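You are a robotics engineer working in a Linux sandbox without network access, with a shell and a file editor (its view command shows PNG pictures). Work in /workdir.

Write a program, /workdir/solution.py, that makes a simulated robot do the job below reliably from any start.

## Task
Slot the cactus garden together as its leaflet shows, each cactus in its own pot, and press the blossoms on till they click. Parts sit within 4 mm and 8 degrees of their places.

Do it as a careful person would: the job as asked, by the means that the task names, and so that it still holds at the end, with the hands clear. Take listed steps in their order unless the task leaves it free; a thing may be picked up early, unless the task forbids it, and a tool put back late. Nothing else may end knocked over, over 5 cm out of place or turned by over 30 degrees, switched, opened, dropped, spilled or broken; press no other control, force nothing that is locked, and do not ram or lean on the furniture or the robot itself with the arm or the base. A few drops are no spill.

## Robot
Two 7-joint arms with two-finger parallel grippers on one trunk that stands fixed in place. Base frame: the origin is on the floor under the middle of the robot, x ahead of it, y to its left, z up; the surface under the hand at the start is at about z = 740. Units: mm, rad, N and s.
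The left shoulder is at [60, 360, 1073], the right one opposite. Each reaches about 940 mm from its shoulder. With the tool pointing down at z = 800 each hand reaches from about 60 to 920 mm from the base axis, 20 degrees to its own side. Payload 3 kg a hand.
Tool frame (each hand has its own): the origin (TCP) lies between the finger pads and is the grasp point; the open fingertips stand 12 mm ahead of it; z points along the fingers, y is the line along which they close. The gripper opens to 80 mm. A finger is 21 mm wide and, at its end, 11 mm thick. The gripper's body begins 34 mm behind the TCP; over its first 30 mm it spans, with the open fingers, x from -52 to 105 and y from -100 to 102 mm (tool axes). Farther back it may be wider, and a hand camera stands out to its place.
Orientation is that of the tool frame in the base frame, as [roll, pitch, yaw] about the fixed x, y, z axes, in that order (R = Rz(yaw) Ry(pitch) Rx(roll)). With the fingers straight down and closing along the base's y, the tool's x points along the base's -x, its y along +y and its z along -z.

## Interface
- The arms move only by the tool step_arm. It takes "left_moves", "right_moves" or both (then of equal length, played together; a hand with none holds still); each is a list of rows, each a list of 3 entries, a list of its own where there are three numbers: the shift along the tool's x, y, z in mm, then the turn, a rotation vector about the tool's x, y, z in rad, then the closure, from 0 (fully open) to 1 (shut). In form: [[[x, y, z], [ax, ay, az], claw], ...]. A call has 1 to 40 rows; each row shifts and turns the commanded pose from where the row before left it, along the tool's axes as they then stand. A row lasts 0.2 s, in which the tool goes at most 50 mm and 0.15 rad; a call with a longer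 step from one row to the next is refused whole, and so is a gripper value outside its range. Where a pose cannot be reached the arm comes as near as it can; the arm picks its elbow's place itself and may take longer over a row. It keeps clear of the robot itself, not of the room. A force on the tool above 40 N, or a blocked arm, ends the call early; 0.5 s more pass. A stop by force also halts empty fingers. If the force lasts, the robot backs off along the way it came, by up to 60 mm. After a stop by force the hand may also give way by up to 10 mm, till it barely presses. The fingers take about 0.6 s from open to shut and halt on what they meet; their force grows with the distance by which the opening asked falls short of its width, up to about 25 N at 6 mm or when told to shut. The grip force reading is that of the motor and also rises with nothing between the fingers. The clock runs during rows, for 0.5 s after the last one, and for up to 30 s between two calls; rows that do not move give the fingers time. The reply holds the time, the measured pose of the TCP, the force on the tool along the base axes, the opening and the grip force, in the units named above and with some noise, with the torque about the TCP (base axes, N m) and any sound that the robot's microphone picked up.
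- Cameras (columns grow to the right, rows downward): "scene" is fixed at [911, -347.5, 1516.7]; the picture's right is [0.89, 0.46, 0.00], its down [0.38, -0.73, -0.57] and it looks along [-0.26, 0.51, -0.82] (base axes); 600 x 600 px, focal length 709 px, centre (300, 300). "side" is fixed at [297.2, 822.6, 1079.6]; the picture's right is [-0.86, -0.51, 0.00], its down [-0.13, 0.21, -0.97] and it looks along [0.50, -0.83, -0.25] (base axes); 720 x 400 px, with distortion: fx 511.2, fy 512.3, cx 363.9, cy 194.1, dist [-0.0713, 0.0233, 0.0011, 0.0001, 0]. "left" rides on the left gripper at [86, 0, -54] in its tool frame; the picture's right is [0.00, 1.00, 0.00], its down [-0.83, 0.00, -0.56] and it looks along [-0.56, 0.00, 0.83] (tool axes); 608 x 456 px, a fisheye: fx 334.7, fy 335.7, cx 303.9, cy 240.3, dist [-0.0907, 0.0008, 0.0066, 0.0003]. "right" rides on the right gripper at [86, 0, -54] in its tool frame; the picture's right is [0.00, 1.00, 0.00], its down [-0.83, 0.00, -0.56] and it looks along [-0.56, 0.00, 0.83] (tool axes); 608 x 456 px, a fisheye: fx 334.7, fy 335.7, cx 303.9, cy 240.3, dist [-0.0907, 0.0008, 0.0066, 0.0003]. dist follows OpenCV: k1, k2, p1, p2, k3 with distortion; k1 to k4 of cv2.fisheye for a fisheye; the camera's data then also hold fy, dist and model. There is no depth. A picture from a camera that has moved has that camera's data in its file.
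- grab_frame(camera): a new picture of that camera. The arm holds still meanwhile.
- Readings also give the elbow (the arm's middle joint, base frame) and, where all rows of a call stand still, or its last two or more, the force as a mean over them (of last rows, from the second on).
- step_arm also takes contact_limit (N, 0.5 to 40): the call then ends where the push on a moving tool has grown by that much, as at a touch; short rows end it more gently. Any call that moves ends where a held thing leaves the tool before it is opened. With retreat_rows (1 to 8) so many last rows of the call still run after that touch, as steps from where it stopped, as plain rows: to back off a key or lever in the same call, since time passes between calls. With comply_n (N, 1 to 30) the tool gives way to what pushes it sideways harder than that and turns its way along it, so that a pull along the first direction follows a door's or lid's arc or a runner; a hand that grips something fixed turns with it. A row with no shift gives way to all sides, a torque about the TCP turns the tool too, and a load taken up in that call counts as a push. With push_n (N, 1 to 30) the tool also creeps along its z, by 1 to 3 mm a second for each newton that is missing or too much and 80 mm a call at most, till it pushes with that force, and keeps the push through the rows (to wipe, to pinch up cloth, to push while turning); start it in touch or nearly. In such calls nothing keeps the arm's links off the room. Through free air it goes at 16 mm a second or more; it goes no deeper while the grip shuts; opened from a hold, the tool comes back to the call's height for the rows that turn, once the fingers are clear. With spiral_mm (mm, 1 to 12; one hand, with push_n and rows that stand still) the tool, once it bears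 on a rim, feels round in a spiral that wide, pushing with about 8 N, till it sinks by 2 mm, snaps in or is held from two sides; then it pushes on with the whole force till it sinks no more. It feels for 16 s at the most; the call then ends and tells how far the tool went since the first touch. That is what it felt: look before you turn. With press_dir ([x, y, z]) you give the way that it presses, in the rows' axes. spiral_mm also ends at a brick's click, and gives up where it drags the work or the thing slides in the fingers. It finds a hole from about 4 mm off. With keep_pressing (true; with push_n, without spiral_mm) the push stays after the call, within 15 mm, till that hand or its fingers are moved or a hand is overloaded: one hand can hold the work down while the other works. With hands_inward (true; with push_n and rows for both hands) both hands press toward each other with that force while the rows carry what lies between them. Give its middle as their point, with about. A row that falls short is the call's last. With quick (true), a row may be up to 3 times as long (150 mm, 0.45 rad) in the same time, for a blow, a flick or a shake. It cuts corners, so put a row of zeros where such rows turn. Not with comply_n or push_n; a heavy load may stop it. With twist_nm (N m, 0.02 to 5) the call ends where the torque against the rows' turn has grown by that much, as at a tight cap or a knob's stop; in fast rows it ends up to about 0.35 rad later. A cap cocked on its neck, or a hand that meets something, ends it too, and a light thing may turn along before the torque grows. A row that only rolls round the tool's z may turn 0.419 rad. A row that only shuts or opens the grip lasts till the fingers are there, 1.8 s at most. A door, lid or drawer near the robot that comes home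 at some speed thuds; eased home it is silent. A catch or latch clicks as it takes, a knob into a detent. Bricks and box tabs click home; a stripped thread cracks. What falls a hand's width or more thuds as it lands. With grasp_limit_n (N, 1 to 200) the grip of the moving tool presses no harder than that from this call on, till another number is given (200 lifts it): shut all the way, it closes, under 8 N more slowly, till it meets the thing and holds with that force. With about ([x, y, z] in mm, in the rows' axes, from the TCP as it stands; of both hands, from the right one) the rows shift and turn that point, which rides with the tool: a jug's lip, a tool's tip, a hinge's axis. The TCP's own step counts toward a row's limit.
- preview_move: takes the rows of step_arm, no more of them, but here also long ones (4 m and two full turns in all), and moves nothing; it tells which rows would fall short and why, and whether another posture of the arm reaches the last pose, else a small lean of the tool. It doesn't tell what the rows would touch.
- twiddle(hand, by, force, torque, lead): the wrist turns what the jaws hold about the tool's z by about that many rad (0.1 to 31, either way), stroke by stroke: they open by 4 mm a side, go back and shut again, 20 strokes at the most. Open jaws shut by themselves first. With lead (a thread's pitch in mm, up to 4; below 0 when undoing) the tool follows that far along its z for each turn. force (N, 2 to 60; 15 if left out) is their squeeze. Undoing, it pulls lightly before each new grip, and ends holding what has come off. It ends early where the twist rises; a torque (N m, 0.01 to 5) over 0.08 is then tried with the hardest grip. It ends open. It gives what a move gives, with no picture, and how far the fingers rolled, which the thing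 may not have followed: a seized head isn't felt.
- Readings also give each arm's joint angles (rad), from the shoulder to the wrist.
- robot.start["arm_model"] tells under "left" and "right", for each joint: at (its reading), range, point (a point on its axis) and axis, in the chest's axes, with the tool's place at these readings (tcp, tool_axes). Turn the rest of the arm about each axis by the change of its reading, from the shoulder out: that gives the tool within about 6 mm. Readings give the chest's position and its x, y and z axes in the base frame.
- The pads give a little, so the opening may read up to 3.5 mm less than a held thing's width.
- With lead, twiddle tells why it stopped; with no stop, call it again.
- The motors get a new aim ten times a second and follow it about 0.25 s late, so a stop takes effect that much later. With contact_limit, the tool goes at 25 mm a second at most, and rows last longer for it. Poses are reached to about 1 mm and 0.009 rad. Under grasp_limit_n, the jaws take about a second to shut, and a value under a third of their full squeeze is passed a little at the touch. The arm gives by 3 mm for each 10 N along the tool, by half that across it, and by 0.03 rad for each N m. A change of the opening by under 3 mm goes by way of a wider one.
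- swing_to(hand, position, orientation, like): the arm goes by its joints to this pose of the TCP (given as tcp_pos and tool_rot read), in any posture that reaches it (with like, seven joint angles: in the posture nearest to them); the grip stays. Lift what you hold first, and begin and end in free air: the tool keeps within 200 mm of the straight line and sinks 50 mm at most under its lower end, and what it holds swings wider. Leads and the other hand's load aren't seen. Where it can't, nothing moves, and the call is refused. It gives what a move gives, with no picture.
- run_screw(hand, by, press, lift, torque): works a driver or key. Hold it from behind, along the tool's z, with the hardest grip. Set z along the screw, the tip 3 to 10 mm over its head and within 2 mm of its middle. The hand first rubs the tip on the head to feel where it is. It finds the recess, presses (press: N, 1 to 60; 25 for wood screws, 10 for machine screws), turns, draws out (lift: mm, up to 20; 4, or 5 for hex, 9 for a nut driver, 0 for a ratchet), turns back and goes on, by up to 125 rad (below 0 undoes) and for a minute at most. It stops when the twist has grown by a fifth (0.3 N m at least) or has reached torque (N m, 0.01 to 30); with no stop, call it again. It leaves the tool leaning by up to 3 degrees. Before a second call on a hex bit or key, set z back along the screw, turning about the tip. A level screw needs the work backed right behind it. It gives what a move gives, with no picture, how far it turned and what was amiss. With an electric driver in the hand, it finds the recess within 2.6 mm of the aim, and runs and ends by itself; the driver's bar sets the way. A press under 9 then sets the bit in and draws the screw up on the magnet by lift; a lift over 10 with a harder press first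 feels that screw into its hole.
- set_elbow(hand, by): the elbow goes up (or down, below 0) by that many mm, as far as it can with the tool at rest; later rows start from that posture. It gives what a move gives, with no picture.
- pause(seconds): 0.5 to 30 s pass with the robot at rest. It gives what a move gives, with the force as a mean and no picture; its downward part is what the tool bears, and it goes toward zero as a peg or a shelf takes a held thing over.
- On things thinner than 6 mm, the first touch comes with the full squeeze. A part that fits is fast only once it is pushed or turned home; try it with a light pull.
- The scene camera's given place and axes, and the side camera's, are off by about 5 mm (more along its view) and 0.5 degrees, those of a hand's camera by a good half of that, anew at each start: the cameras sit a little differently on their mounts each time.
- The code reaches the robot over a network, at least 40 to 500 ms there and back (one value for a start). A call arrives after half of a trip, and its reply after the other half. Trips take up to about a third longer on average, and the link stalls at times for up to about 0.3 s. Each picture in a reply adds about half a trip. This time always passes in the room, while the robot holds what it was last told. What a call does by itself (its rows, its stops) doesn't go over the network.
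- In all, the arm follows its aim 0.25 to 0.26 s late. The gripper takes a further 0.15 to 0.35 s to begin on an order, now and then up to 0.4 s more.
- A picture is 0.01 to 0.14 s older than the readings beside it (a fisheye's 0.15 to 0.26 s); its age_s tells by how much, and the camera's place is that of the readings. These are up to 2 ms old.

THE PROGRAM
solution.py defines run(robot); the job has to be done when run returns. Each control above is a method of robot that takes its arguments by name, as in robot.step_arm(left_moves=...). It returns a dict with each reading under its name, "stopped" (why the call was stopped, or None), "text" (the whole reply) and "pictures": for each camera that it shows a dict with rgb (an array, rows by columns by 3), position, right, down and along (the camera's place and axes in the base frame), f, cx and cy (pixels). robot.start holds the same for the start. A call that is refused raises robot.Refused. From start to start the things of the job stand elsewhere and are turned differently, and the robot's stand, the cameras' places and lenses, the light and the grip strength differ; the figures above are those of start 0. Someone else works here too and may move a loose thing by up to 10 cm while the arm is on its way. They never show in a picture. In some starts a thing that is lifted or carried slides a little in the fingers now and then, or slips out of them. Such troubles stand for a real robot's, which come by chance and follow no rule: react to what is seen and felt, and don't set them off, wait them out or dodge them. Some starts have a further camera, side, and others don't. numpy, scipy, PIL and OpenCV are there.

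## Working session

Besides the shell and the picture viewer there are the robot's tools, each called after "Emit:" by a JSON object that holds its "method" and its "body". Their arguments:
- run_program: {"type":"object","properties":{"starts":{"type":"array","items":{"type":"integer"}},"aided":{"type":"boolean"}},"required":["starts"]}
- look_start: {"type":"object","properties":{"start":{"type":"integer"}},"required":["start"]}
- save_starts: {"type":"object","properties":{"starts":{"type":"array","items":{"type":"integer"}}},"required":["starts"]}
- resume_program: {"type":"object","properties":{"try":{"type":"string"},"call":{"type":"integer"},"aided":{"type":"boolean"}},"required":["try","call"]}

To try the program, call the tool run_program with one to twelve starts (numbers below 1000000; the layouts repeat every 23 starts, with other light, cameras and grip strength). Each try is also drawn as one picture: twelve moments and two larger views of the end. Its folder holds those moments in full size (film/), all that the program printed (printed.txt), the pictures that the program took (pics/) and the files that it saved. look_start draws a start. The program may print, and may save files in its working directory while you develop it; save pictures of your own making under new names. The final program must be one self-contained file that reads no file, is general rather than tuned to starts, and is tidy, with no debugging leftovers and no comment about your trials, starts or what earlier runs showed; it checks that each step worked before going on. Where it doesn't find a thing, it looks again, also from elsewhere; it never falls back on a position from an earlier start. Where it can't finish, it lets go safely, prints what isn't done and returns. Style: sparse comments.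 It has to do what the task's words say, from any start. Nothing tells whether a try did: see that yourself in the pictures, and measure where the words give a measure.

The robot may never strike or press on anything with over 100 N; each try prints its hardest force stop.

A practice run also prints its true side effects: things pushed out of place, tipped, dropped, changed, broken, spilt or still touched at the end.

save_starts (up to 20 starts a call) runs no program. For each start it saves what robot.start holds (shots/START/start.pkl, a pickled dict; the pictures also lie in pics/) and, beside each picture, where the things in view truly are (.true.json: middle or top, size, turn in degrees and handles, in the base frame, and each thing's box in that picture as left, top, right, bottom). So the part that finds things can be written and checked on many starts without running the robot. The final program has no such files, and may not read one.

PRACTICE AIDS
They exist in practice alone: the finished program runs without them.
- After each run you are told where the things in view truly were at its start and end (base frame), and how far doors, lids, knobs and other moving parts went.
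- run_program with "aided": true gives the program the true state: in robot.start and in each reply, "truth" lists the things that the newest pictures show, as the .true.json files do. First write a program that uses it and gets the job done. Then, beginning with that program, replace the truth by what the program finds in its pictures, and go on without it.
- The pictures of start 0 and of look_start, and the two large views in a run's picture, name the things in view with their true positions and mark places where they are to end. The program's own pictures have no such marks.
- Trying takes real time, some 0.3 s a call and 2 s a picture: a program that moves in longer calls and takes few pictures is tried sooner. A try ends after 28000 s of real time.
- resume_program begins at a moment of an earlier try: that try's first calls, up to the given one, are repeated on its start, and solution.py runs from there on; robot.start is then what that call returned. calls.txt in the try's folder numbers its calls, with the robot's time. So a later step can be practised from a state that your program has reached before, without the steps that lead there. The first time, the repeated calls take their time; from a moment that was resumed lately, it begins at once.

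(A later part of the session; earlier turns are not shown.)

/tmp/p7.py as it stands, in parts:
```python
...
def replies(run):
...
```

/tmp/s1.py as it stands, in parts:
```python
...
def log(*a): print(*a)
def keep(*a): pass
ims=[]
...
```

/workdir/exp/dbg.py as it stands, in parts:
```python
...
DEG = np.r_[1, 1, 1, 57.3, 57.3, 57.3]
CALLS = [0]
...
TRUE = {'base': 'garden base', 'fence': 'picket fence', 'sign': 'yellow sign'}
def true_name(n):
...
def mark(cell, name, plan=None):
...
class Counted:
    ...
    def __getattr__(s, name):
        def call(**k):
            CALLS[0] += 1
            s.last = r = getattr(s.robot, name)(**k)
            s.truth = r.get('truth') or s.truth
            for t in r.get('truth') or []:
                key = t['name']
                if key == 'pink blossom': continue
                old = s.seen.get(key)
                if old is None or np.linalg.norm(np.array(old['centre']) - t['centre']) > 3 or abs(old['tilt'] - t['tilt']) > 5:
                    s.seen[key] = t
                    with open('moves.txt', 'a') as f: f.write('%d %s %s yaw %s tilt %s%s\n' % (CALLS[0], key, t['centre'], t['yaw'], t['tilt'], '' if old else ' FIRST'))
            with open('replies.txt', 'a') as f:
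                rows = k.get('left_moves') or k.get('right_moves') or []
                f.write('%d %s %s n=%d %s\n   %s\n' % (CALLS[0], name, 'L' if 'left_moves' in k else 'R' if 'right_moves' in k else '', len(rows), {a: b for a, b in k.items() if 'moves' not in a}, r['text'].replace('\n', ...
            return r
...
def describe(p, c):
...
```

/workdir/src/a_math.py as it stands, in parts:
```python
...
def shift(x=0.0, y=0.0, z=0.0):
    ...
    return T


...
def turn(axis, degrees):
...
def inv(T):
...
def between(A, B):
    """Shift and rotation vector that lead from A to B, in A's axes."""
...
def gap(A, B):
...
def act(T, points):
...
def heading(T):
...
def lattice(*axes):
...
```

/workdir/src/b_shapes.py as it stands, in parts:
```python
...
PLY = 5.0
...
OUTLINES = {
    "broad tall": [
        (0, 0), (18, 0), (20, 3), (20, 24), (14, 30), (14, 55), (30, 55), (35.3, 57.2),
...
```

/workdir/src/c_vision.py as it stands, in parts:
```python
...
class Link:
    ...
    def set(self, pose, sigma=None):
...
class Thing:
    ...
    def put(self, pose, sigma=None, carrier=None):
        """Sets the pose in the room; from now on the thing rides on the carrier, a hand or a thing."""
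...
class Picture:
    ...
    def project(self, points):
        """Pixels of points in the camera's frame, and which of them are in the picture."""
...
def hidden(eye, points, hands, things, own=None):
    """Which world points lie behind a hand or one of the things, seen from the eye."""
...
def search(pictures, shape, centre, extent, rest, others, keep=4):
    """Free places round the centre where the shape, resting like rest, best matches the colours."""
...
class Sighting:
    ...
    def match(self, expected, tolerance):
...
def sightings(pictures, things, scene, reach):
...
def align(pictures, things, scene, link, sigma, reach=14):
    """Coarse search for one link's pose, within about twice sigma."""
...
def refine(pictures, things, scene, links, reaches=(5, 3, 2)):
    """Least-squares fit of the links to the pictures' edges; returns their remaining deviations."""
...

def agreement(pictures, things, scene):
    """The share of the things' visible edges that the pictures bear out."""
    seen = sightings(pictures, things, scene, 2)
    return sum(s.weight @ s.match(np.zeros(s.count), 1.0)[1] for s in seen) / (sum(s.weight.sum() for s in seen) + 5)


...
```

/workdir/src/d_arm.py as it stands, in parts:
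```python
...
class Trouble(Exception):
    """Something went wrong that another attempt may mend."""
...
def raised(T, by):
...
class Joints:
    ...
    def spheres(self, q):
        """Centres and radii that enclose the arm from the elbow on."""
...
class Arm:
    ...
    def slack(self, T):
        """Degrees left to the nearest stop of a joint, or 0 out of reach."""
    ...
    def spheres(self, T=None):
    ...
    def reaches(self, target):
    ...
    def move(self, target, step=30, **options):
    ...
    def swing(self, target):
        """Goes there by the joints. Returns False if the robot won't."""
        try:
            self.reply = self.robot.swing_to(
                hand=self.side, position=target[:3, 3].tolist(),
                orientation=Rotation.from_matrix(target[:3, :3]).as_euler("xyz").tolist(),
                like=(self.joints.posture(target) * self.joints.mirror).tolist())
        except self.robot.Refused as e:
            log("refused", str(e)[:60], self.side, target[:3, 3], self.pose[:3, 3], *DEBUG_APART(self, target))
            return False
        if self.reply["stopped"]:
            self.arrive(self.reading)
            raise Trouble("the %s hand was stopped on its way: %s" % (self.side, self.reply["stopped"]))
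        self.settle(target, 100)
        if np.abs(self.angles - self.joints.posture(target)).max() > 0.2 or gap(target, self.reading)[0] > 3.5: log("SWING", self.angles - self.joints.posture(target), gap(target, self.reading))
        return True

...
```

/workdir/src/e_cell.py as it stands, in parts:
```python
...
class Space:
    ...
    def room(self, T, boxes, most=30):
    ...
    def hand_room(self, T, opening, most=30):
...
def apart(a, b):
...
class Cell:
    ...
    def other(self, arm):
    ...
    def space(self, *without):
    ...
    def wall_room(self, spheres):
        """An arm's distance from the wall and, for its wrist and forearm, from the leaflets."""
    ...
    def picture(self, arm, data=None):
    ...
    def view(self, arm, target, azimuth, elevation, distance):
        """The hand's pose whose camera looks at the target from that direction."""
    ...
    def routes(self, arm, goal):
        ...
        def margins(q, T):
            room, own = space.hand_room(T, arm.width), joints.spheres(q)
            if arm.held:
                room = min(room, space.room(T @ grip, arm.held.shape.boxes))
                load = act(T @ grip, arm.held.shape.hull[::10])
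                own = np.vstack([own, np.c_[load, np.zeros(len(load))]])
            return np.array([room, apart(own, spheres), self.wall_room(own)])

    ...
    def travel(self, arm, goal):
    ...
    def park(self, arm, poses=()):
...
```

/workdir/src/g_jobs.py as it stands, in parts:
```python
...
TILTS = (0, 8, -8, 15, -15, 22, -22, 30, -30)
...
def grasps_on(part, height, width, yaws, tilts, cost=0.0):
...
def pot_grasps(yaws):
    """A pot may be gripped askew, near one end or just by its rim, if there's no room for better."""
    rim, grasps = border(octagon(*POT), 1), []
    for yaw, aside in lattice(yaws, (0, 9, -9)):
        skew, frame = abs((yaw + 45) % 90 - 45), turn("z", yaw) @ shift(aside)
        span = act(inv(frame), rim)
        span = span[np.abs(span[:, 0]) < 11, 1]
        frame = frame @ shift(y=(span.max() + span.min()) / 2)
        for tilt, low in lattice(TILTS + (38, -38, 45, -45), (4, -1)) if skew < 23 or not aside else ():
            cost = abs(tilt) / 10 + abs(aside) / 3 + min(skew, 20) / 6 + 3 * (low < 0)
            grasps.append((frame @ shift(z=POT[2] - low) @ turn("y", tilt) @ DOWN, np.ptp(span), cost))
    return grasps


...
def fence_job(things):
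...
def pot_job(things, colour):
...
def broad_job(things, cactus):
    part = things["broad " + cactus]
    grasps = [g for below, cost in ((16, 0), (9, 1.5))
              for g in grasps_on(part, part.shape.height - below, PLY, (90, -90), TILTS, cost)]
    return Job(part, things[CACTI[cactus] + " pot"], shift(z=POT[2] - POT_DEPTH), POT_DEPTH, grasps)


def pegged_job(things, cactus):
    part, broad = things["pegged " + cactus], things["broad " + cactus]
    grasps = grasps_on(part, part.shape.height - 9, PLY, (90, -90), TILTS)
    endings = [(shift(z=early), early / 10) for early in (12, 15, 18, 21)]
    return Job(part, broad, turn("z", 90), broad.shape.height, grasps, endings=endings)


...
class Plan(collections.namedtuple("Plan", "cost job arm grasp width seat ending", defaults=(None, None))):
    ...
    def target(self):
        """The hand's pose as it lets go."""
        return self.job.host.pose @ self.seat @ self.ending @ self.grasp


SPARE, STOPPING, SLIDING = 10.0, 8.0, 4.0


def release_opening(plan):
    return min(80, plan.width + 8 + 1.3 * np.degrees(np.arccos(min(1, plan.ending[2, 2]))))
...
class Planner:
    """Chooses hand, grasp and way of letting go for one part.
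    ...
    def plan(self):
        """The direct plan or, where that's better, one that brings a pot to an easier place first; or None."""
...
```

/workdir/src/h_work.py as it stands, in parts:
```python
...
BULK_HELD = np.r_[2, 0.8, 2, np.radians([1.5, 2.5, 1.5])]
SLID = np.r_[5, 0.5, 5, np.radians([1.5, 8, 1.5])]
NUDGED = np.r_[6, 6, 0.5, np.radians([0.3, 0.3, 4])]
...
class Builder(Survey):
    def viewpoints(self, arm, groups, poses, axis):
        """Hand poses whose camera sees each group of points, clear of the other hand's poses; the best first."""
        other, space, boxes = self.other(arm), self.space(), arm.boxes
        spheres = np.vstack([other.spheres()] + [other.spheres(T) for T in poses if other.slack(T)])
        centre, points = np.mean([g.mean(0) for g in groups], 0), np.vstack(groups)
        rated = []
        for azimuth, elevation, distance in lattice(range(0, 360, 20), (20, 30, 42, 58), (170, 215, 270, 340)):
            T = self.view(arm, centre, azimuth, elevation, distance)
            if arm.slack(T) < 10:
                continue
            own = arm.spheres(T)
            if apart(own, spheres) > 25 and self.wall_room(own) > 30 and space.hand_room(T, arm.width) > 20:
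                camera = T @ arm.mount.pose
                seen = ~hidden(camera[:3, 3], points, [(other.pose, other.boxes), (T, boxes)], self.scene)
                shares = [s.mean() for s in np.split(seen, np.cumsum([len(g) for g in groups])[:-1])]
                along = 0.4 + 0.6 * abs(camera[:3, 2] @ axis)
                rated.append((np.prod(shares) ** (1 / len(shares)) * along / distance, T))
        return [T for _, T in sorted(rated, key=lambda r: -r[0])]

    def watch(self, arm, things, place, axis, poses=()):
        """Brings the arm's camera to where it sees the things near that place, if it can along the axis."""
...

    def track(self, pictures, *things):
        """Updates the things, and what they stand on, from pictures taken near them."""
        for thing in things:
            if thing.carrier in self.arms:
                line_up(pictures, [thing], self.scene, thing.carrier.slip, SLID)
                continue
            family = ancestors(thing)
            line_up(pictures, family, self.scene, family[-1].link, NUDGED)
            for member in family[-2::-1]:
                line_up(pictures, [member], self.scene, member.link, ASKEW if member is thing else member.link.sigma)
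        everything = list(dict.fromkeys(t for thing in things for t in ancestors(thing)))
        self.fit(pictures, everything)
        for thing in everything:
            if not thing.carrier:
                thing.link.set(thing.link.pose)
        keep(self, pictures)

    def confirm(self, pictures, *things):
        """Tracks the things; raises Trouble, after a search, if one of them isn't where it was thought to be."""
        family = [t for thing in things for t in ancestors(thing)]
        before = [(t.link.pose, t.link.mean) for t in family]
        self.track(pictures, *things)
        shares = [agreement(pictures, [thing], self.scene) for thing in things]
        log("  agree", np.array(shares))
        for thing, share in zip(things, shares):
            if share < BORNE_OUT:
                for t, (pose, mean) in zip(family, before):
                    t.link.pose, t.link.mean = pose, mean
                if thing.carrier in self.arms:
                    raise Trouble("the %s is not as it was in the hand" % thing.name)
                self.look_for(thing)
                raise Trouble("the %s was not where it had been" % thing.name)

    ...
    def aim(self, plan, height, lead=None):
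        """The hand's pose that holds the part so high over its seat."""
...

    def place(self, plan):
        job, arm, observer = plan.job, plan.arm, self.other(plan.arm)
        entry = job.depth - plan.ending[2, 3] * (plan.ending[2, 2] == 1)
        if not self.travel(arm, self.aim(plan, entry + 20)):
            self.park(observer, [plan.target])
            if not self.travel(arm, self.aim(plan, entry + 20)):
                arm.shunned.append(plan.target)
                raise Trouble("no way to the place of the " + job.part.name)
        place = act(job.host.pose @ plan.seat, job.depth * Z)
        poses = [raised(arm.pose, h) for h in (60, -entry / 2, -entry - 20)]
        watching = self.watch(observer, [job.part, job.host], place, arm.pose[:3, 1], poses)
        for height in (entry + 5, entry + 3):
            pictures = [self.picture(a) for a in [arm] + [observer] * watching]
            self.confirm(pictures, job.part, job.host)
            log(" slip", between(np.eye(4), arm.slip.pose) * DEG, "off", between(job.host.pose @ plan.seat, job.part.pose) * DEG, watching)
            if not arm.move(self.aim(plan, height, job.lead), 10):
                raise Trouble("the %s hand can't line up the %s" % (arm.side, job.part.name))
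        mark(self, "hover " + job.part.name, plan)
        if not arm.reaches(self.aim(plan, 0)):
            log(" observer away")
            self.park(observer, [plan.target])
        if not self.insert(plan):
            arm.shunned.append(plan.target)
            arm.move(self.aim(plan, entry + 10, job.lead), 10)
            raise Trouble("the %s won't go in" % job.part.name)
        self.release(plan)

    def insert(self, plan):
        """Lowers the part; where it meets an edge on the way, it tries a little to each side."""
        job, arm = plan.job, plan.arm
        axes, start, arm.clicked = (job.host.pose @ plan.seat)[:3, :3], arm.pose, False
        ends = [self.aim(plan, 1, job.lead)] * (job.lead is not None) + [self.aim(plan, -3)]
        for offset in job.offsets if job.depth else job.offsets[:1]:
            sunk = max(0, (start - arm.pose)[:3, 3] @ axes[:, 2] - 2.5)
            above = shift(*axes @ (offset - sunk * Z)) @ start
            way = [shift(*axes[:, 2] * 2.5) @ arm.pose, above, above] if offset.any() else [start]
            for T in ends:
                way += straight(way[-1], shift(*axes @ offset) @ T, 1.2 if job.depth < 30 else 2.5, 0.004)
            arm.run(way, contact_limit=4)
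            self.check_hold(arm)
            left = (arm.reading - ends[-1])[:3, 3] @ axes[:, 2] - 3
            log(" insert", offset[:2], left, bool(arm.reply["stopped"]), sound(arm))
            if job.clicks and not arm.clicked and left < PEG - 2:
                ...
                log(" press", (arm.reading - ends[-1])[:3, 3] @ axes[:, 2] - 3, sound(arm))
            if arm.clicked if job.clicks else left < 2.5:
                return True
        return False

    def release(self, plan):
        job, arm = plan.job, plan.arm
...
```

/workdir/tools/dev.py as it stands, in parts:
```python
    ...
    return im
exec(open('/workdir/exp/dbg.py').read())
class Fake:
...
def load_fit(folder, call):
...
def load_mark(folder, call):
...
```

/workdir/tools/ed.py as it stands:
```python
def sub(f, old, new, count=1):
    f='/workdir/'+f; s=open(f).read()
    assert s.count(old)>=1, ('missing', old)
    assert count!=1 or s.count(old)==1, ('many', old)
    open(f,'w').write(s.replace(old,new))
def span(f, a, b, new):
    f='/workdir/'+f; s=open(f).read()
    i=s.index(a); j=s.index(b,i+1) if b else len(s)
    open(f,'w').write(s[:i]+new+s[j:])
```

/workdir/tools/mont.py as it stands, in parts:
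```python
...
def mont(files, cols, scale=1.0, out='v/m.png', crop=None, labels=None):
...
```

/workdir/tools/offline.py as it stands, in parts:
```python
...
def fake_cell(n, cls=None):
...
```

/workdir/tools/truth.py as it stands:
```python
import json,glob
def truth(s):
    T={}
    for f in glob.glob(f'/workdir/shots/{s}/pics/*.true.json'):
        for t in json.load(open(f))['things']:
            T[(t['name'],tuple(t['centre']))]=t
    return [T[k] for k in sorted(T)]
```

View /workdir/v/a.png

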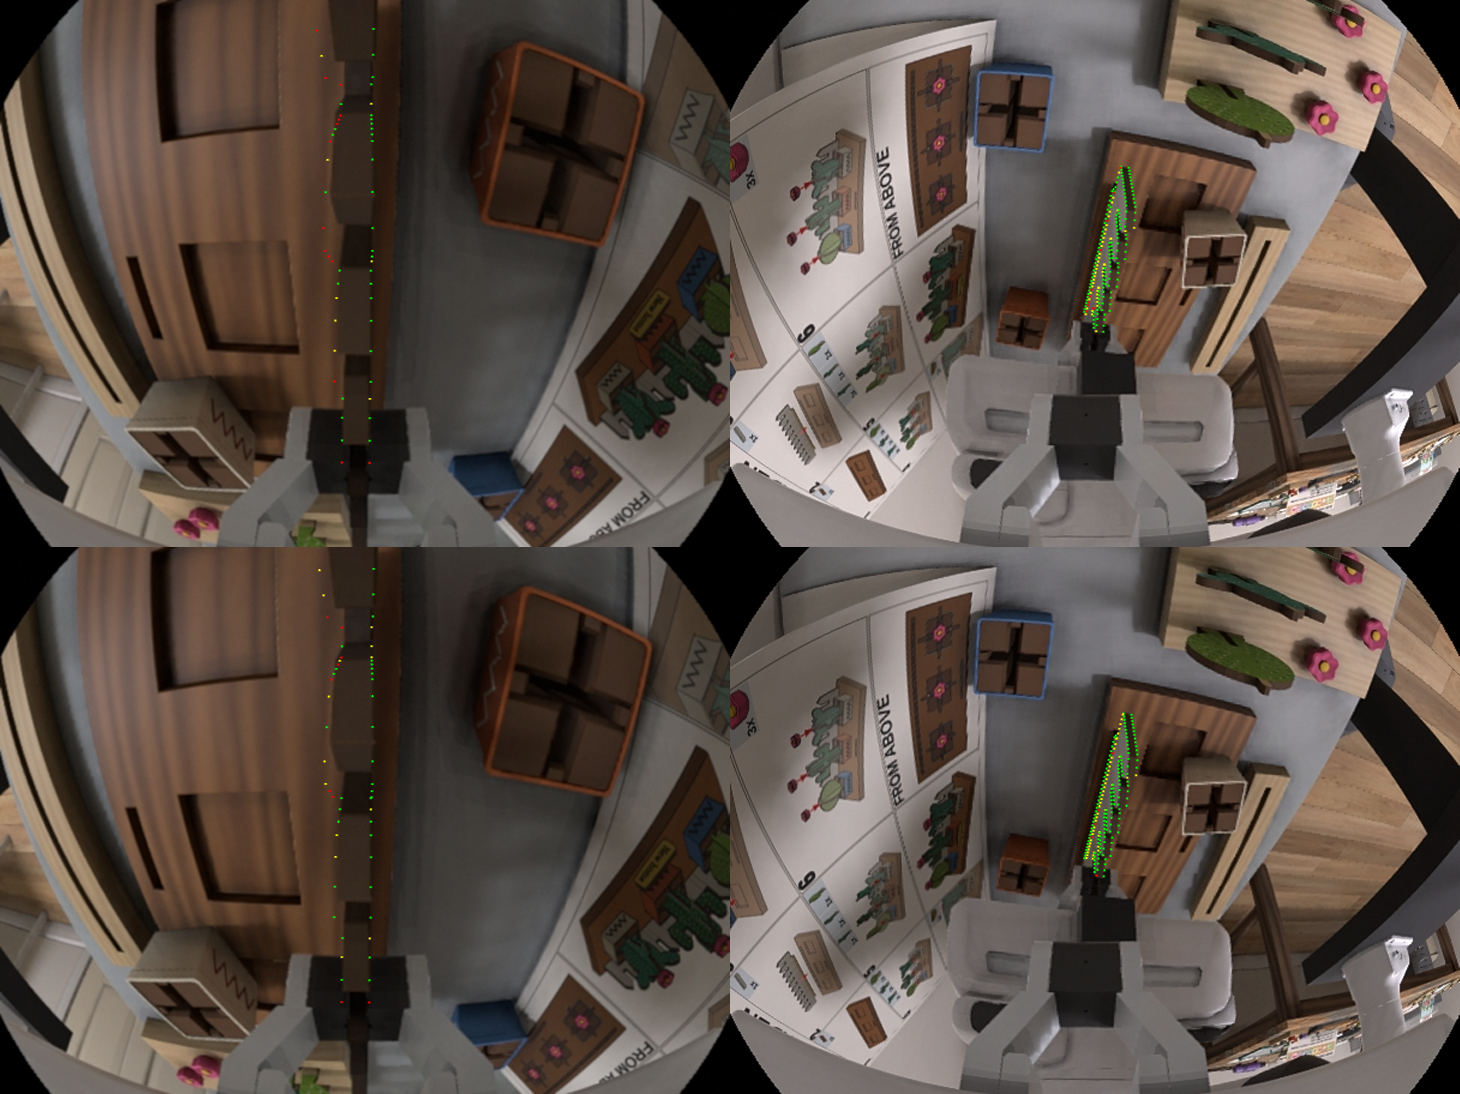

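```bash
cd /workdir; export OMP_NUM_THREADS=1 OPENBLAS_NUM_THREADS=1; cat > /tmp/p.py <<'EOF'
exec(open('/workdir/tools/ed.py').read())
span('src/c_vision.py','def agreement(',None,'''def agreement(pictures, things, scene, unseen=0.0):
    """The share of the things' visible edges that the pictures bear out."""
    seen = sightings(pictures, things, scene, 2)
    borne_out = sum(s.weight @ s.match(np.zeros(s.count), 1.0)[1] for s in seen)
    return (borne_out + 5 * unseen) / (sum(s.weight.sum() for s in seen) + 5)


def line_up(pictures, things, scene, link, wide, leaps=()):
    """Fits the link near its prior and, if that fits clearly better, after a leap or up to twice wide from there."""
    pose, mean, results = link.pose, link.mean, []
    for leap in [None, np.eye(4), *leaps]:
        link.pose, link.mean = pose, mean
        if leap is not None:
            link.pose = leap @ pose
            align(pictures, things, scene, link, wide, 30)
            link.set(link.pose)
        align(pictures, things, scene, link, link.sigma * 0.7)
        refine(pictures, things, scene, [link], (4, 2))
        results.append((agreement(pictures, things, scene) - 0.04 * bool(results), link.pose, link.mean))
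    best = max(results, key=lambda r: r[0])
    if best is not results[0]: log("  wide", things[0].name, np.array([r[0] for r in results]), between(pose, best[1]) * DEG)
    _, link.pose, link.mean = best


''')
sub('src/h_work.py','''                line_up(pictures, [thing], self.scene, thing.carrier.slip, SLID)
''','''                sagged = [shift(*-sag * thing.carrier.pose[2, :3]) for sag in (7, 14, 21)]
                line_up(pictures, [thing], self.scene, thing.carrier.slip, SLID, sagged)
''')
sub('src/h_work.py','SLID = np.r_[5, 0.5, 5, np.radians([1.5, 8, 1.5])]','SLID = np.r_[4, 0.5, 4, np.radians([1.5, 8, 1.5])]')
sub('src/h_work.py','shares = [agreement(pictures, [thing], self.scene) for thing in things]','shares = [agreement(pictures, [thing], self.scene, 0.3) for thing in things]')
sub('src/h_work.py','along = 0.4 + 0.6 * abs(camera[:3, 2] @ axis)','along = 0.2 + abs(camera[:3, 2] @ axis)')
span('src/h_work.py','    def place(self, plan):','    def insert(self, plan):','''    def place(self, plan):
        job, arm, observer = plan.job, plan.arm, self.other(plan.arm)
        if not self.travel(arm, self.aim(plan, plan.entry + 25)):
            self.park(observer, [plan.target])
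            if not self.travel(arm, self.aim(plan, plan.entry + 25)):
                arm.shunned.append(plan.target)
                raise Trouble("no way to the place of the " + job.part.name)
        for _ in range(2):
            self.hover(plan)
            mark(self, "hover " + job.part.name, plan)
            if not arm.reaches(self.aim(plan, 0)):
                log(" observer away")
                self.park(observer, [plan.target])
            if self.insert(plan):
                return self.release(plan)
            arm.move(self.aim(plan, plan.entry + 12, job.lead), 10)
        arm.shunned.append(plan.target)
        raise Trouble("the %s won't go in" % job.part.name)

    def hover(self, plan):
        """Lines the part up just over its place, by both cameras."""
        job, arm, observer = plan.job, plan.arm, self.other(plan.arm)
        place = act(job.host.pose @ plan.seat, job.depth * Z)
        poses = [raised(arm.pose, h) for h in (60, -plan.entry / 2, -plan.entry - 20)]
        watching = self.watch(observer, [job.part, job.host], place, arm.pose[:3, 1], poses)
        for look in range(5):
            pictures = [self.picture(a) for a in [arm] + [observer] * watching]
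            self.confirm(pictures, job.part, job.host)
            log(" slip", between(np.eye(4), arm.slip.pose) * DEG, "off", between(job.host.pose @ plan.seat, job.part.pose) * DEG, watching)
            start, target = arm.pose, self.aim(plan, plan.entry + (3 if look else 5), job.lead)
            if not arm.move(target, 10):
                raise Trouble("the %s hand can't line up the %s" % (arm.side, job.part.name))
            if look and np.less(gap(start, target), (4.5, 2.5)).all():
                return

''')
sub('src/h_work.py','''            if arm.clicked if job.clicks else left < 2.5:
                return True
''','''            if arm.clicked if job.clicks else left < 2.5:
                return True
            if offset.any() and (start - arm.reading)[:3, 3] @ axes[:, 2] < 0.8:
                break
''')
sub('src/g_jobs.py','''        return self.job.host.pose @ self.seat @ self.ending @ self.grasp
''','''        return self.job.host.pose @ self.seat @ self.ending @ self.grasp

    @property
    def entry(self):
        """How far the part slides in before it's let go."""
        return self.job.depth - self.ending[2, 3] * (self.ending[2, 2] == 1)
''')
sub('src/g_jobs.py','''(4, -1)) if skew < 23 or not aside else ():
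            cost = abs(tilt) / 10 + abs(aside) / 3 + min(skew, 20) / 6 + 3 * (low < 0)''','''(8, 4, -1)) if skew < 23 or not aside else ():
            cost = abs(tilt) / 10 + abs(aside) / 3 + min(skew, 20) / 6 + 0.65 * (8 - low)''')
sub('src/g_jobs.py','((16, 0), (9, 1.5))','((24, 0), (16, 1.5), (9, 4))')
sub('src/g_jobs.py','''    grasps = grasps_on(part, part.shape.height - 9, PLY, (90, -90), TILTS)
    endings = [(shift(z=early), early / 10) for early in (12, 15, 18, 21)]''','''    grasps = [g for below, cost in ((15, 0), (9, 4))
              for g in grasps_on(part, part.shape.height - below, PLY, (90, -90), TILTS, cost)]
    endings = [(shift(z=early), early / 10) for early in (12, 15, 18, 21, 24)]''')
sub('src/e_cell.py','''                room = min(room, space.room(T @ grip, arm.held.shape.boxes))
''','''                room = min(room, space.room(raised(T @ grip, -10), arm.held.shape.boxes))
''')
sub('src/d_arm.py','''        """Goes there by the joints. Returns False if the robot won't."""
        try:''','''        """Goes there by the joints. Returns False if the robot won't."""
        try:''')
sub('exp/dbg.py','''            with open('replies.txt', 'a') as f:''','''            for a in getattr(s, 'cell', None).arms if s.__dict__.get('cell') else ():
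                c = [t for t in r.get('truth') or [] if a.held and t['name'] == true_name(a.held.name)]
                if c and a.side + '_tcp_pos' in r:
                    T = shift(*r[a.side + '_tcp_pos']); T[:3, :3] = Rotation.from_euler('xyz', r[a.side + '_tool_rot']).as_matrix()
                    p = min((act(inv(T), np.array(t['centre'])) for t in c), key=np.linalg.norm)
                    old = s.seen.get('hand' + a.side)
                    if old and old[0] is a.slip and np.linalg.norm(p - old[1]) > 3: log('  TRUE SLIDE', CALLS[0], a.held.name, p - old[1], r[a.side + '_gripper_width'])
                    if not old or old[0] is not a.slip or np.linalg.norm(p - old[1]) > 3: s.seen['hand' + a.side] = (a.slip, p)
            with open('replies.txt', 'a') as f:''')
sub('exp/e6.py','''    try:
''','''    c.robot.cell = c
    try:
''')
EOF
python3 /tmp/p.py; python3 /tmp/s1.py; cat > /tmp/sw.py <<'EOF'
exec(open('/workdir/tools/dev.py').read())
import re
ok=[];
for f in sorted(glob.glob('/workdir/runs/024_*')):
    c=Builder(Fake(f+'/start.pkl'))
    L=open(f+'/replies.txt').read().split('\n')
    for h,r in zip(L[::2],L[1::2]):
        if 'swing_to' in h:
            q=[np.array(eval(re.search(a.side+r'_joint angles: (\[.*?\])',r).group(1)))*a.joints.mirror for a in c.arms]
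            ok.append(apart(*[a.joints.spheres(x) for a,x in zip(c.arms,q)]))
print(np.sort(ok)[:50].round())
EOF
python3 /tmp/sw.py; grep -h refused runs/024*/log.txt | sed -e 's/.*moved//' | awk '!s[substr($0,1,22)]++' | cut -c1-150
```

```text
106 was [-2.03  0.42  8.72 -0.3   2.24 -0.2 ] [750.02  33.13 801.98] [np.float64(0.30280737513825046), np.float64(0.5135311454433172)]
106 now [-2.78  0.52 10.32 -0.27  1.   -0.26] [750.15  32.18 800.42] [np.float64(0.3765635325590569), np.float64(0.5174841055270013)]
109 was [-2.48  0.48  9.16 -0.25  1.33 -0.24] [749.63  33.26 798.96] [np.float64(0.32494230622553033), np.float64(0.5290394339740735)]
109 now [-2.09  0.46 11.25 -0.37  0.53 -0.17] [749.66  33.54 796.78] [np.float64(0.37908612003222625), np.float64(0.5336411818688862)]
130 was [-2.08  0.88  8.51 -1.07 -0.2  -0.2 ] [748.8   35.65 811.65] [np.float64(0.38633407118257096), np.float64(0.14583528185677935)]
  wide fence [0.31 0.54 0.54 0.54 0.54] [ 2.67 -0.39 12.79  0.99 -0.28  0.14]
130 now [ 0.42  0.78 21.41 -0.08 -0.5  -0.11] [749.06  33.53 798.79] [np.float64(0.4324764824290797), np.float64(0.5932132913566295)]
133 was [-4.48  0.54 11.36 -0.99 -3.23  0.05] [749.62  38.09 799.94] [np.float64(0.4415951989433152), np.float64(0.16404264307486627)]
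  wide fence [0.35 0.53 0.53 0.53 0.53] [ 5.07 -0.2   9.21  0.71  1.09  0.01]
133 now [ 0.19  0.45 21.09 -0.28 -2.15  0.13] [749.96  32.91 790.29] [np.float64(0.5437225907726928), np.float64(0.5639163386827972)]
[16. 17. 21. 24. 26. 27. 27. 38. 38. 39. 39. 41. 43. 44. 45. 48. 57. 58. 58. 58. 58. 58. 58. 58. 58. 59. 59. 59. 59. 59. 59. 59. 59. 60. 60. 63. 63. 63. 64. 65. 66. 66. 68. 74. 75. 75. 75. 76. 78.
 81.]
 left [ 378.96 -208.47  924.45] [ 339.7  -139.    939.82] [75. 59. 45. 31. 19.  9.] [ 82.  30. -20. 102. -10.  51. 101.]
 left [583.4  -33.44 966.34] [ 380.03  174.74 1013.39] [243. 203. 165. 129.  93.  47.] [ 32.  21.   3. 110.  13.  41. -54.]
 left [ 583.4   -33.44 1000.  ] [ 380.03  174.74 1013.39] [243. 205. 168. 133. 101.  54.] [ 35.  18.  -0. 108.  14.  45. -54.]
 left [512.99 -19.58 929.16] [ 583.37  -33.28 1039.97] [62. 53. 53. 56. 65. 83.] [ 37.  13.   5. 133.  34.  12. -51.]
 left [ 512.99  -19.58 1000.  ] [ 583.37  -33.28 1039.97] [62. 61. 63. 65. 71. 81.] [ 37.   5.   4. 132.  24.  21. -41.]
 left [ 671.75 -122.53  966.5 ] [ 380.    174.71 1013.51] [274. 217. 165. 123.  86.  66.] [ 33.  46.   4.  67.  10.  62. -69.]
 left [ 671.73 -122.58  966.44] [ 672.01 -122.85 1040.12] [91. 84. 78. 73. 69. 66.] [ 33.  46.   4.  67.  10.  62. -69.]
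 left [ 671.72 -122.59  966.43] [ 672.01 -122.85 1040.12] [91. 84. 78. 73. 69. 66.] [ 33.  46.   4.  67.  10.  62. -69.]
 left [ 671.73 -122.59  966.43] [ 672.01 -122.85 1040.12] [91. 84. 78. 73. 69. 66.] [ 33.  46.   4.  67.  10.  62. -69.]
 left [ 671.72 -122.58  966.45] [ 672.01 -122.85 1040.12] [91. 84. 78. 73. 69. 66.] [ 33.  46.   4.  67.  10.  62. -69.]
 right [548.62  15.76 888.04] [ 425.57 -424.85 1013.72] [417. 342. 258. 174. 100.  59.] [-34.  24.  -3. 134.   4. -13.  -0.]
```

```bash
cd /workdir; export OMP_NUM_THREADS=1 OPENBLAS_NUM_THREADS=1; cat > /tmp/s2.py <<'EOF'
exec(open('/workdir/tools/dev.py').read())
def log(*a): print(*a)
def keep(*a): pass
c,pics=load_fit('024_start1',109); f=c.things['fence']; a=f.carrier
for z in (9,12,15,18,21):
  for x in (-2,0,2):
    a.slip.set(shift(x,0.4,z))
    refine(pics,[f],c.scene,[a.slip],(4,2))
    print(x,z,between(np.eye(4),a.slip.pose)*DEG, act(f.pose,np.array([0,0,34])), np.array([agreement([p],[f],c.scene) for p in pics]), agreement(pics,[f],c.scene).round(2))
j=fence_job(c.things); place=act(j.host.pose@j.seat,10*Z); o=c.other(a)
groups=[]
for thing in (f,c.things['base']):
    points = act(thing.pose, thing.shape.edges[:, :3]); distance = np.linalg.norm(points - place, axis=1)
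    near = points[distance < max(45, np.sort(distance)[20])]; groups.append(near[::len(near) // 40 + 1])
for T in c.viewpoints(o,groups,[raised(a.pose,h) for h in (60,-5,-30)],a.pose[:3,1])[:8]:
    C=T@o.mount.pose; print(C[:3,3],C[:3,2],o.slack(T).round(), apart(o.spheres(T),a.spheres()).round())
EOF
python3 /tmp/s2.py
```

```text
-2 9 [-2.26  0.43 11.23 -0.16  0.28 -0.21] [749.57  33.31 796.89] [0.38 0.54] 0.51
0 9 [-0.77  0.31 12.43 -0.3   0.68 -0.07] [749.46  34.85 795.68] [0.35 0.54] 0.5
2 9 [-0.47  0.36 12.83 -0.52 -0.1  -0.  ] [749.56  35.03 795.28] [0.38 0.54] 0.51
-2 12 [-2.18  0.44 12.86 -0.21 -0.16 -0.17] [749.57  33.31 795.25] [0.36 0.54] 0.5
0 12 [-0.74  0.37 15.01 -0.31 -1.37 -0.  ] [749.51  34.55 793.11] [0.46 0.54] 0.53
2 12 [-0.64  0.37 15.23 -0.36 -1.14  0.01] [749.52  34.68 792.88] [0.46 0.54] 0.53
-2 15 [-1.34  0.38 15.5  -0.18 -1.63 -0.07] [749.49  33.91 792.61] [0.46 0.53] 0.53
0 15 [-0.63  0.35 15.48 -0.31 -1.01  0.02] [749.5   34.71 792.63] [0.45 0.54] 0.53
2 15 [-0.64  0.35 15.68 -0.35 -1.02  0.02] [749.49  34.71 792.43] [0.46 0.54] 0.53
-2 18 [-0.72  0.37 16.64 -0.53 -0.61  0.03] [749.54  34.68 791.47] [0.47 0.51] 0.51
0 18 [-0.52  0.37 16.59 -0.53 -0.44  0.05] [749.54  34.9  791.52] [0.47 0.51] 0.51
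2 18 [-0.41  0.38 17.34 -0.61 -0.73  0.06] [749.56  34.97 790.77] [0.46 0.51] 0.51
-2 21 [-0.42  0.4  18.48 -0.81  0.52  0.09] [749.61  35.15 789.63] [0.47 0.52] 0.52
0 21 [-0.41  0.4  18.62 -0.85 -0.03  0.09] [749.61  35.07 789.49] [0.46 0.53] 0.52
2 21 [ 0.16  0.37 19.42 -0.89 -0.83  0.14] [749.59  35.51 788.69] [0.37 0.53] 0.5
[ 792.72 -214.82  854.77] [-0.16  0.93 -0.34] 34.0 67.0
[ 789.27 -195.24  897.42] [-0.15  0.85 -0.5 ] 35.0 42.0
[ 804.15 -279.6   878.71] [-0.16  0.93 -0.34] 33.0 129.0
[ 799.8  -254.94  932.42] [-0.15  0.85 -0.5 ] 35.0 103.0
[ 792.54 -213.79  989.93] [-0.13  0.73 -0.67] 33.0 48.0
[448.44 -74.24 878.71] [ 0.88  0.32 -0.34] 17.0 65.0
[ 554.31 -128.05  854.77] [ 0.72  0.6  -0.34] 21.0 29.0
[ 503.92 -170.33  878.71] [ 0.72  0.6  -0.34] 17.0 94.0
```

```bash
cd /workdir; export OMP_NUM_THREADS=1 OPENBLAS_NUM_THREADS=1; sed -i 's/along = 0.2 + abs(camera\[:3, 2\] @ axis)/along = 0.05 + abs(camera[:3, 2] @ axis)/' src/h_work.py; python3 /tmp/s2.py | tail -8; cat tools/maps.py; python3 tools/maps.py 20 22 5 19; cat /tmp/t8.py
```

```text
[ 792.72 -214.82  854.77] [-0.16  0.93 -0.34] 34.0 67.0
[ 789.27 -195.24  897.42] [-0.15  0.85 -0.5 ] 35.0 42.0
[ 804.15 -279.6   878.71] [-0.16  0.93 -0.34] 33.0 129.0
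[ 799.8  -254.94  932.42] [-0.15  0.85 -0.5 ] 35.0 103.0
[ 792.54 -213.79  989.93] [-0.13  0.73 -0.67] 33.0 48.0
[448.44 -74.24 878.71] [ 0.88  0.32 -0.34] 17.0 65.0
[ 554.31 -128.05  854.77] [ 0.72  0.6  -0.34] 21.0 29.0
[ 503.92 -170.33  878.71] [ 0.72  0.6  -0.34] 17.0 94.0
exec(open('/workdir/tools/offline.py').read())
def log(*a): pass
def draw(c,label,hands=()):
    im=np.full((330,640,3),255,np.uint8); B=inv(c.things['base'].pose)
    def px(P): P=act(B,P); return np.c_[320-P[:,1]*0.85,195-P[:,0]*0.85].astype(np.int32)
    for t in c.scene:
        col={'blue':(255,0,0),'orange':(0,120,255),'cream':(120,170,190)}.get(t.name.split()[0],(0,130,0) if t.shape.mask is not None else (110,110,110))
        for b in t.shape.boxes[:1]:
            cv2.polylines(im,[cv2.convexHull(px(act(t.pose,lattice(*b.T))))],True,col,2 if 'pot' in t.name else 1)
    for a in c.arms:
        P=lattice(range(-200,220,6),range(-370,370,6),[28]); W=act(inv(B),P)
        r=np.linalg.norm((W-a.shoulder)[:,:2],axis=1)
        for p in px(W[abs(r-790)<2]): cv2.circle(im,tuple(map(int,p)),1,(200,0,200),-1)
    for T in hands:
        for b in hand_boxes(60): cv2.polylines(im,[cv2.convexHull(px(act(T,lattice(*b.T))))],True,(0,0,255),1)
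    cv2.putText(im,str(label),(5,320),0,0.7,(0,0,0),2); cv2.rectangle(im,(0,0),(639,329),(0,0,0))
    return im
if __name__=='__main__':
    ims=[draw(fake_cell(int(n)),n) for n in sys.argv[1:]]
    mont(ims,3,0.8,'/workdir/v/a.png')
exec(open('/workdir/tools/offline.py').read())
def log(*a): pass
rim=border(octagon(*POT),1)
def best(c,pot,mode,rng):
    sp=c.space(pot)
    def score(p,bar):
        if mode=='touch':
            T=turn('z',p[0])@turn('y',p[1])@turn('x',p[2])@DOWN
            w=p[5]; tips=act(T,lattice((-9,9),(-9-w/2,9+w/2),[12])); low=tips[tips[:,2].argmin()]
            T=pot.pose@shift(*(np.r_[p[3],p[4],32]-low))@T; op=w; pen=abs(p[1])/30+abs(p[2])/30+abs(p[3])/8+abs(p[4])/8+w/40
        else:
            f=turn('z',p[0])@shift(p[3]); sp_=act(inv(f),rim); sp_=sp_[abs(sp_[:,0])<11,1]; w=np.ptp(sp_); f=f@shift(y=(sp_.max()+sp_.min())/2+p[4])
            T=pot.pose@f@shift(z=32+p[5])@turn('y',p[1])@turn('x',p[2])@DOWN; op=w+8+2*abs(p[4])
            if op>82: return -99,None
            pen=abs(p[1])/30+abs(p[2])/5+abs(p[3])/5+abs(p[4])/6+(p[5]+4)/3
        room=sp.hand_room(T,op,12)
        if room-pen<bar: return -99,None
        room=min(room,sp.hand_room(raised(T,15),op,12),sp.hand_room(raised(T,40),op,12))
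        s,arm=max((min(a.slack(T),a.slack(raised(T,50))),i) for i,a in enumerate(c.arms))
        if s<=0: return -99,None
        wr=c.wall_room(c.arms[arm].spheres(T))
        return min(room,wr)-pen-20/(s+1), '%s y%d t%d r%d x%d y%d z%d R%.0f s%.0f w%.0f'%('lr'[arm],(p[0]+heading(pot.pose)+180)%360-180,*p[1:],room,s,wr)
    lo,hi=(np.array([0,-50,-35,-10,-10,0]),np.array([360,50,35,10,10,80])) if mode=='touch' else (np.array([0,-55,0,-9,0,-4]),np.array([360,55,0,9,0,1])) if mode=='grasp' else (np.array([0,-55,-15,-9,-10,-4]),np.array([360,55,15,9,10,1]))
    pool=[]
    for p in rng.uniform(lo,hi,(1500,6)):
        v,t=score(p,pool[-1][0] if len(pool)>=5 else -50)
        if t: pool=sorted(pool+[(v,t,p)],key=lambda r:-r[0])[:5]
    out=[]
    for v,t,p in pool:
        for k in range(150):
            q=np.clip(p+rng.normal(size=6)*(hi-lo)*np.array([.025,.06,.1,.15,.15,.2])*(1-k/180),lo-(99,0,0,0,0,0),hi+(99,0,0,0,0,0))
            v2,t2=score(q,v)
            if v2>v: v,t,p=v2,t2,q
        out.append((v,t))
    return max(out)[1] if out else '-'
for a in sys.argv[1:]:
    n=int(a[:-1]); col={'b':'blue','o':'orange','c':'cream'}[a[-1]]
    c=fake_cell(n); pot=c.things[col+' pot']; rng=np.random.default_rng(0)
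    print('%3s'%a,' | '.join('%-40s'%best(c,pot,m,rng) for m in ('grasp','free','touch')),flush=True)
```

View /workdir/v/a.png

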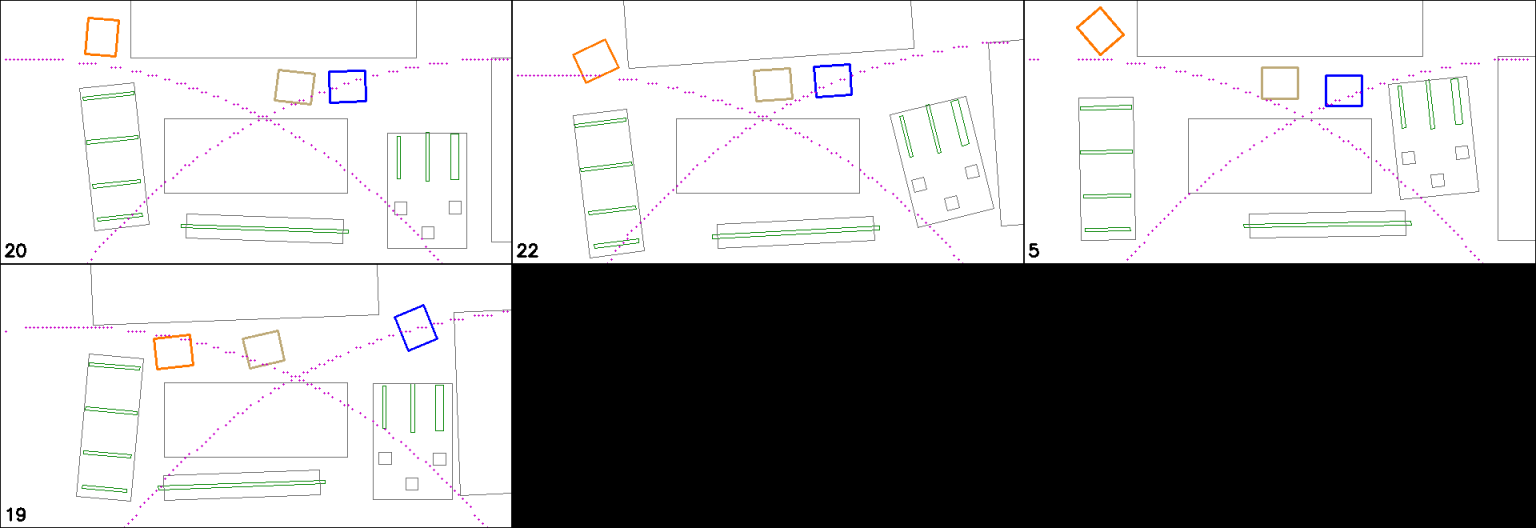

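```bash
cd /workdir; export OMP_NUM_THREADS=1 OPENBLAS_NUM_THREADS=1; cat > /tmp/s3.py <<'EOF'
exec(open('/workdir/tools/offline.py').read())
def log(*a): pass
for n in (20,22,5,'r22'):
    c=fake_cell(n) if n!='r22' else load_mark('024_start22',30)[0]
    th=c.things; j=pot_job(th,'orange'); fj=fence_job(th); th['fence'].put(fj.host.pose@fj.seat)
    for k in range(2):
        t0=time.time(); p=Planner(c,j).plan(); print(n,k,describe(p,c),'%.0fs'%(time.time()-t0),flush=True)
        if k==0: del th['broad tall']
EOF
python3 /tmp/s3.py; grep -n 'along =' src/h_work.py; cat >> /tmp/s2.py <<'EOF'
for T in c.viewpoints(o,groups,[raised(a.pose,h) for h in (60,-5,-30)],a.pose[:3,1])[:8]:
    C=T@o.mount.pose; print([(~hidden(C[:3,3],g,[(a.pose,a.boxes),(T,o.boxes)],c.scene)).mean().round(2) for g in groups], [(~hidden(C[:3,3],g,[(a.pose,a.boxes)],c.scene)).mean().round(2) for g in groups], o.width)
EOF
python3 /tmp/s2.py | tail -8
```

```text
20 0 NONE 5s
20 1 l w67 t21 y37 e0/0 r8,9 s8,29 c18 @[-36   0]/0 5s
22 0 NONE 7s
22 1 l w0 t21 y-175 e0/0 r10,29 s26,29 c12 SLIDE [-49  24] 4s
5 0 l w60 t15 y0 e0/0 r5,10 s7,53 c18 @[-36   0]/-15 6s
5 1 l w53 t21 y0 e0/0 r12,7 s12,48 c7 1s
r22 0 NONE 3s
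r22 1 NONE 2s
27:                along = 0.05 + abs(camera[:3, 2] @ axis)
[np.float64(0.33), np.float64(0.28)] [np.float64(0.33), np.float64(0.28)] 0.0
[np.float64(0.31), np.float64(0.28)] [np.float64(0.31), np.float64(0.28)] 0.0
[np.float64(0.33), np.float64(0.28)] [np.float64(0.33), np.float64(0.28)] 0.0
[np.float64(0.31), np.float64(0.28)] [np.float64(0.31), np.float64(0.28)] 0.0
[np.float64(0.26), np.float64(0.28)] [np.float64(0.26), np.float64(0.28)] 0.0
[np.float64(0.26), np.float64(0.0)] [np.float64(0.26), np.float64(0.0)] 0.0
[np.float64(0.31), np.float64(0.0)] [np.float64(0.31), np.float64(0.0)] 0.0
[np.float64(0.31), np.float64(0.0)] [np.float64(0.31), np.float64(0.0)] 0.0
```

```bash
cd /workdir; export OMP_NUM_THREADS=1 OPENBLAS_NUM_THREADS=1; cat > /tmp/p.py <<'EOF'
exec(open('/workdir/tools/ed.py').read())
span('src/h_work.py','    def viewpoints(','    def track(','''    def viewpoints(self, arm, targets, poses, axis):
        """Hand poses whose camera sees each thing's points, clear of the other hand's poses; the best first."""
        other, space, boxes = self.other(arm), self.space(), arm.boxes
        spheres = np.vstack([other.spheres()] + [other.spheres(T) for T in poses if other.slack(T)])
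        centre, rated = np.mean([points.mean(0) for points in targets.values()], 0), []
        for azimuth, elevation, distance in lattice(range(0, 360, 20), (20, 30, 42, 58), (170, 215, 270, 340)):
            T = self.view(arm, centre, azimuth, elevation, distance)
            if arm.slack(T) < 10:
                continue
            own = arm.spheres(T)
            if apart(own, spheres) > 25 and self.wall_room(own) > 30 and space.hand_room(T, arm.width) > 20:
                camera, hands = T @ arm.mount.pose, [(other.pose, other.boxes), (T, boxes)]
                shares = [1 - hidden(camera[:3, 3], points, hands, self.scene, thing).mean()
                          for thing, points in targets.items()]
                along = 0.2 + abs(camera[:3, 2] @ axis)
                rated.append((np.prod(shares) ** (1 / len(shares)) * along / distance, T))
        return [T for _, T in sorted(rated, key=lambda r: -r[0])]

    def watch(self, arm, things, place, axis, poses=()):
        """Brings the arm's camera to where it sees the things near that place, if it can along the axis."""
        targets = {}
        for thing in things:
            points = act(thing.pose, thing.shape.edges[:, :3])
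            distance = np.linalg.norm(points - place, axis=1)
            near = points[distance < max(45, np.sort(distance)[20])]
            targets[thing] = near[::len(near) // 40 + 1]
        return any(self.travel(arm, T) for T in self.viewpoints(arm, targets, list(poses), axis)[:24:2])

''')
EOF
python3 /tmp/p.py; cat > /tmp/s3.py <<'EOF'
exec(open('/workdir/tools/maps.py').read().split("if __name__")[0])
c=load_mark('024_start22',30)[0]; d=fake_cell(22)
for x in (c,d):
    print([ (t.name,t.pose[:3,3].round(),round(heading(t.pose@turn('y',60)),1)) for t in x.scene if t.name in('leaflet',)], x.wall[:3,3], x.things['orange pot'].pose[:3,3])
_,pics=load_fit('024_start22',30)
ims=[]
for p in pics:
    im=p.data['rgb'][:,:,::-1].copy()
    for t in c.scene:
        if t.name=='leaflet':
            uv,ok=p.project(act(inv(p.pose)@t.pose,t.shape.hull[np.abs(t.shape.hull[:,1])>205]))
            for u in uv[ok]: cv2.circle(im,tuple(map(int,u)),1,(0,0,255),-1)
    ims.append(im)
mont(ims[2:8],3,1,'/workdir/v/a.png')
EOF
python3 /tmp/s3.py
```

```text
[('leaflet', array([853., -18., 744.]), np.float64(2.4)), ('leaflet', array([833., 455., 744.]), np.float64(2.4))] [1046.41   13.86  744.25] [865.14 243.52 740.2 ]
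[('leaflet', array([851., -15., 744.]), np.float64(0.0)), ('leaflet', array([ 851., -655.,  744.]), np.float64(0.0))] [1046.    0.  744.] [865. 243. 740.]
```

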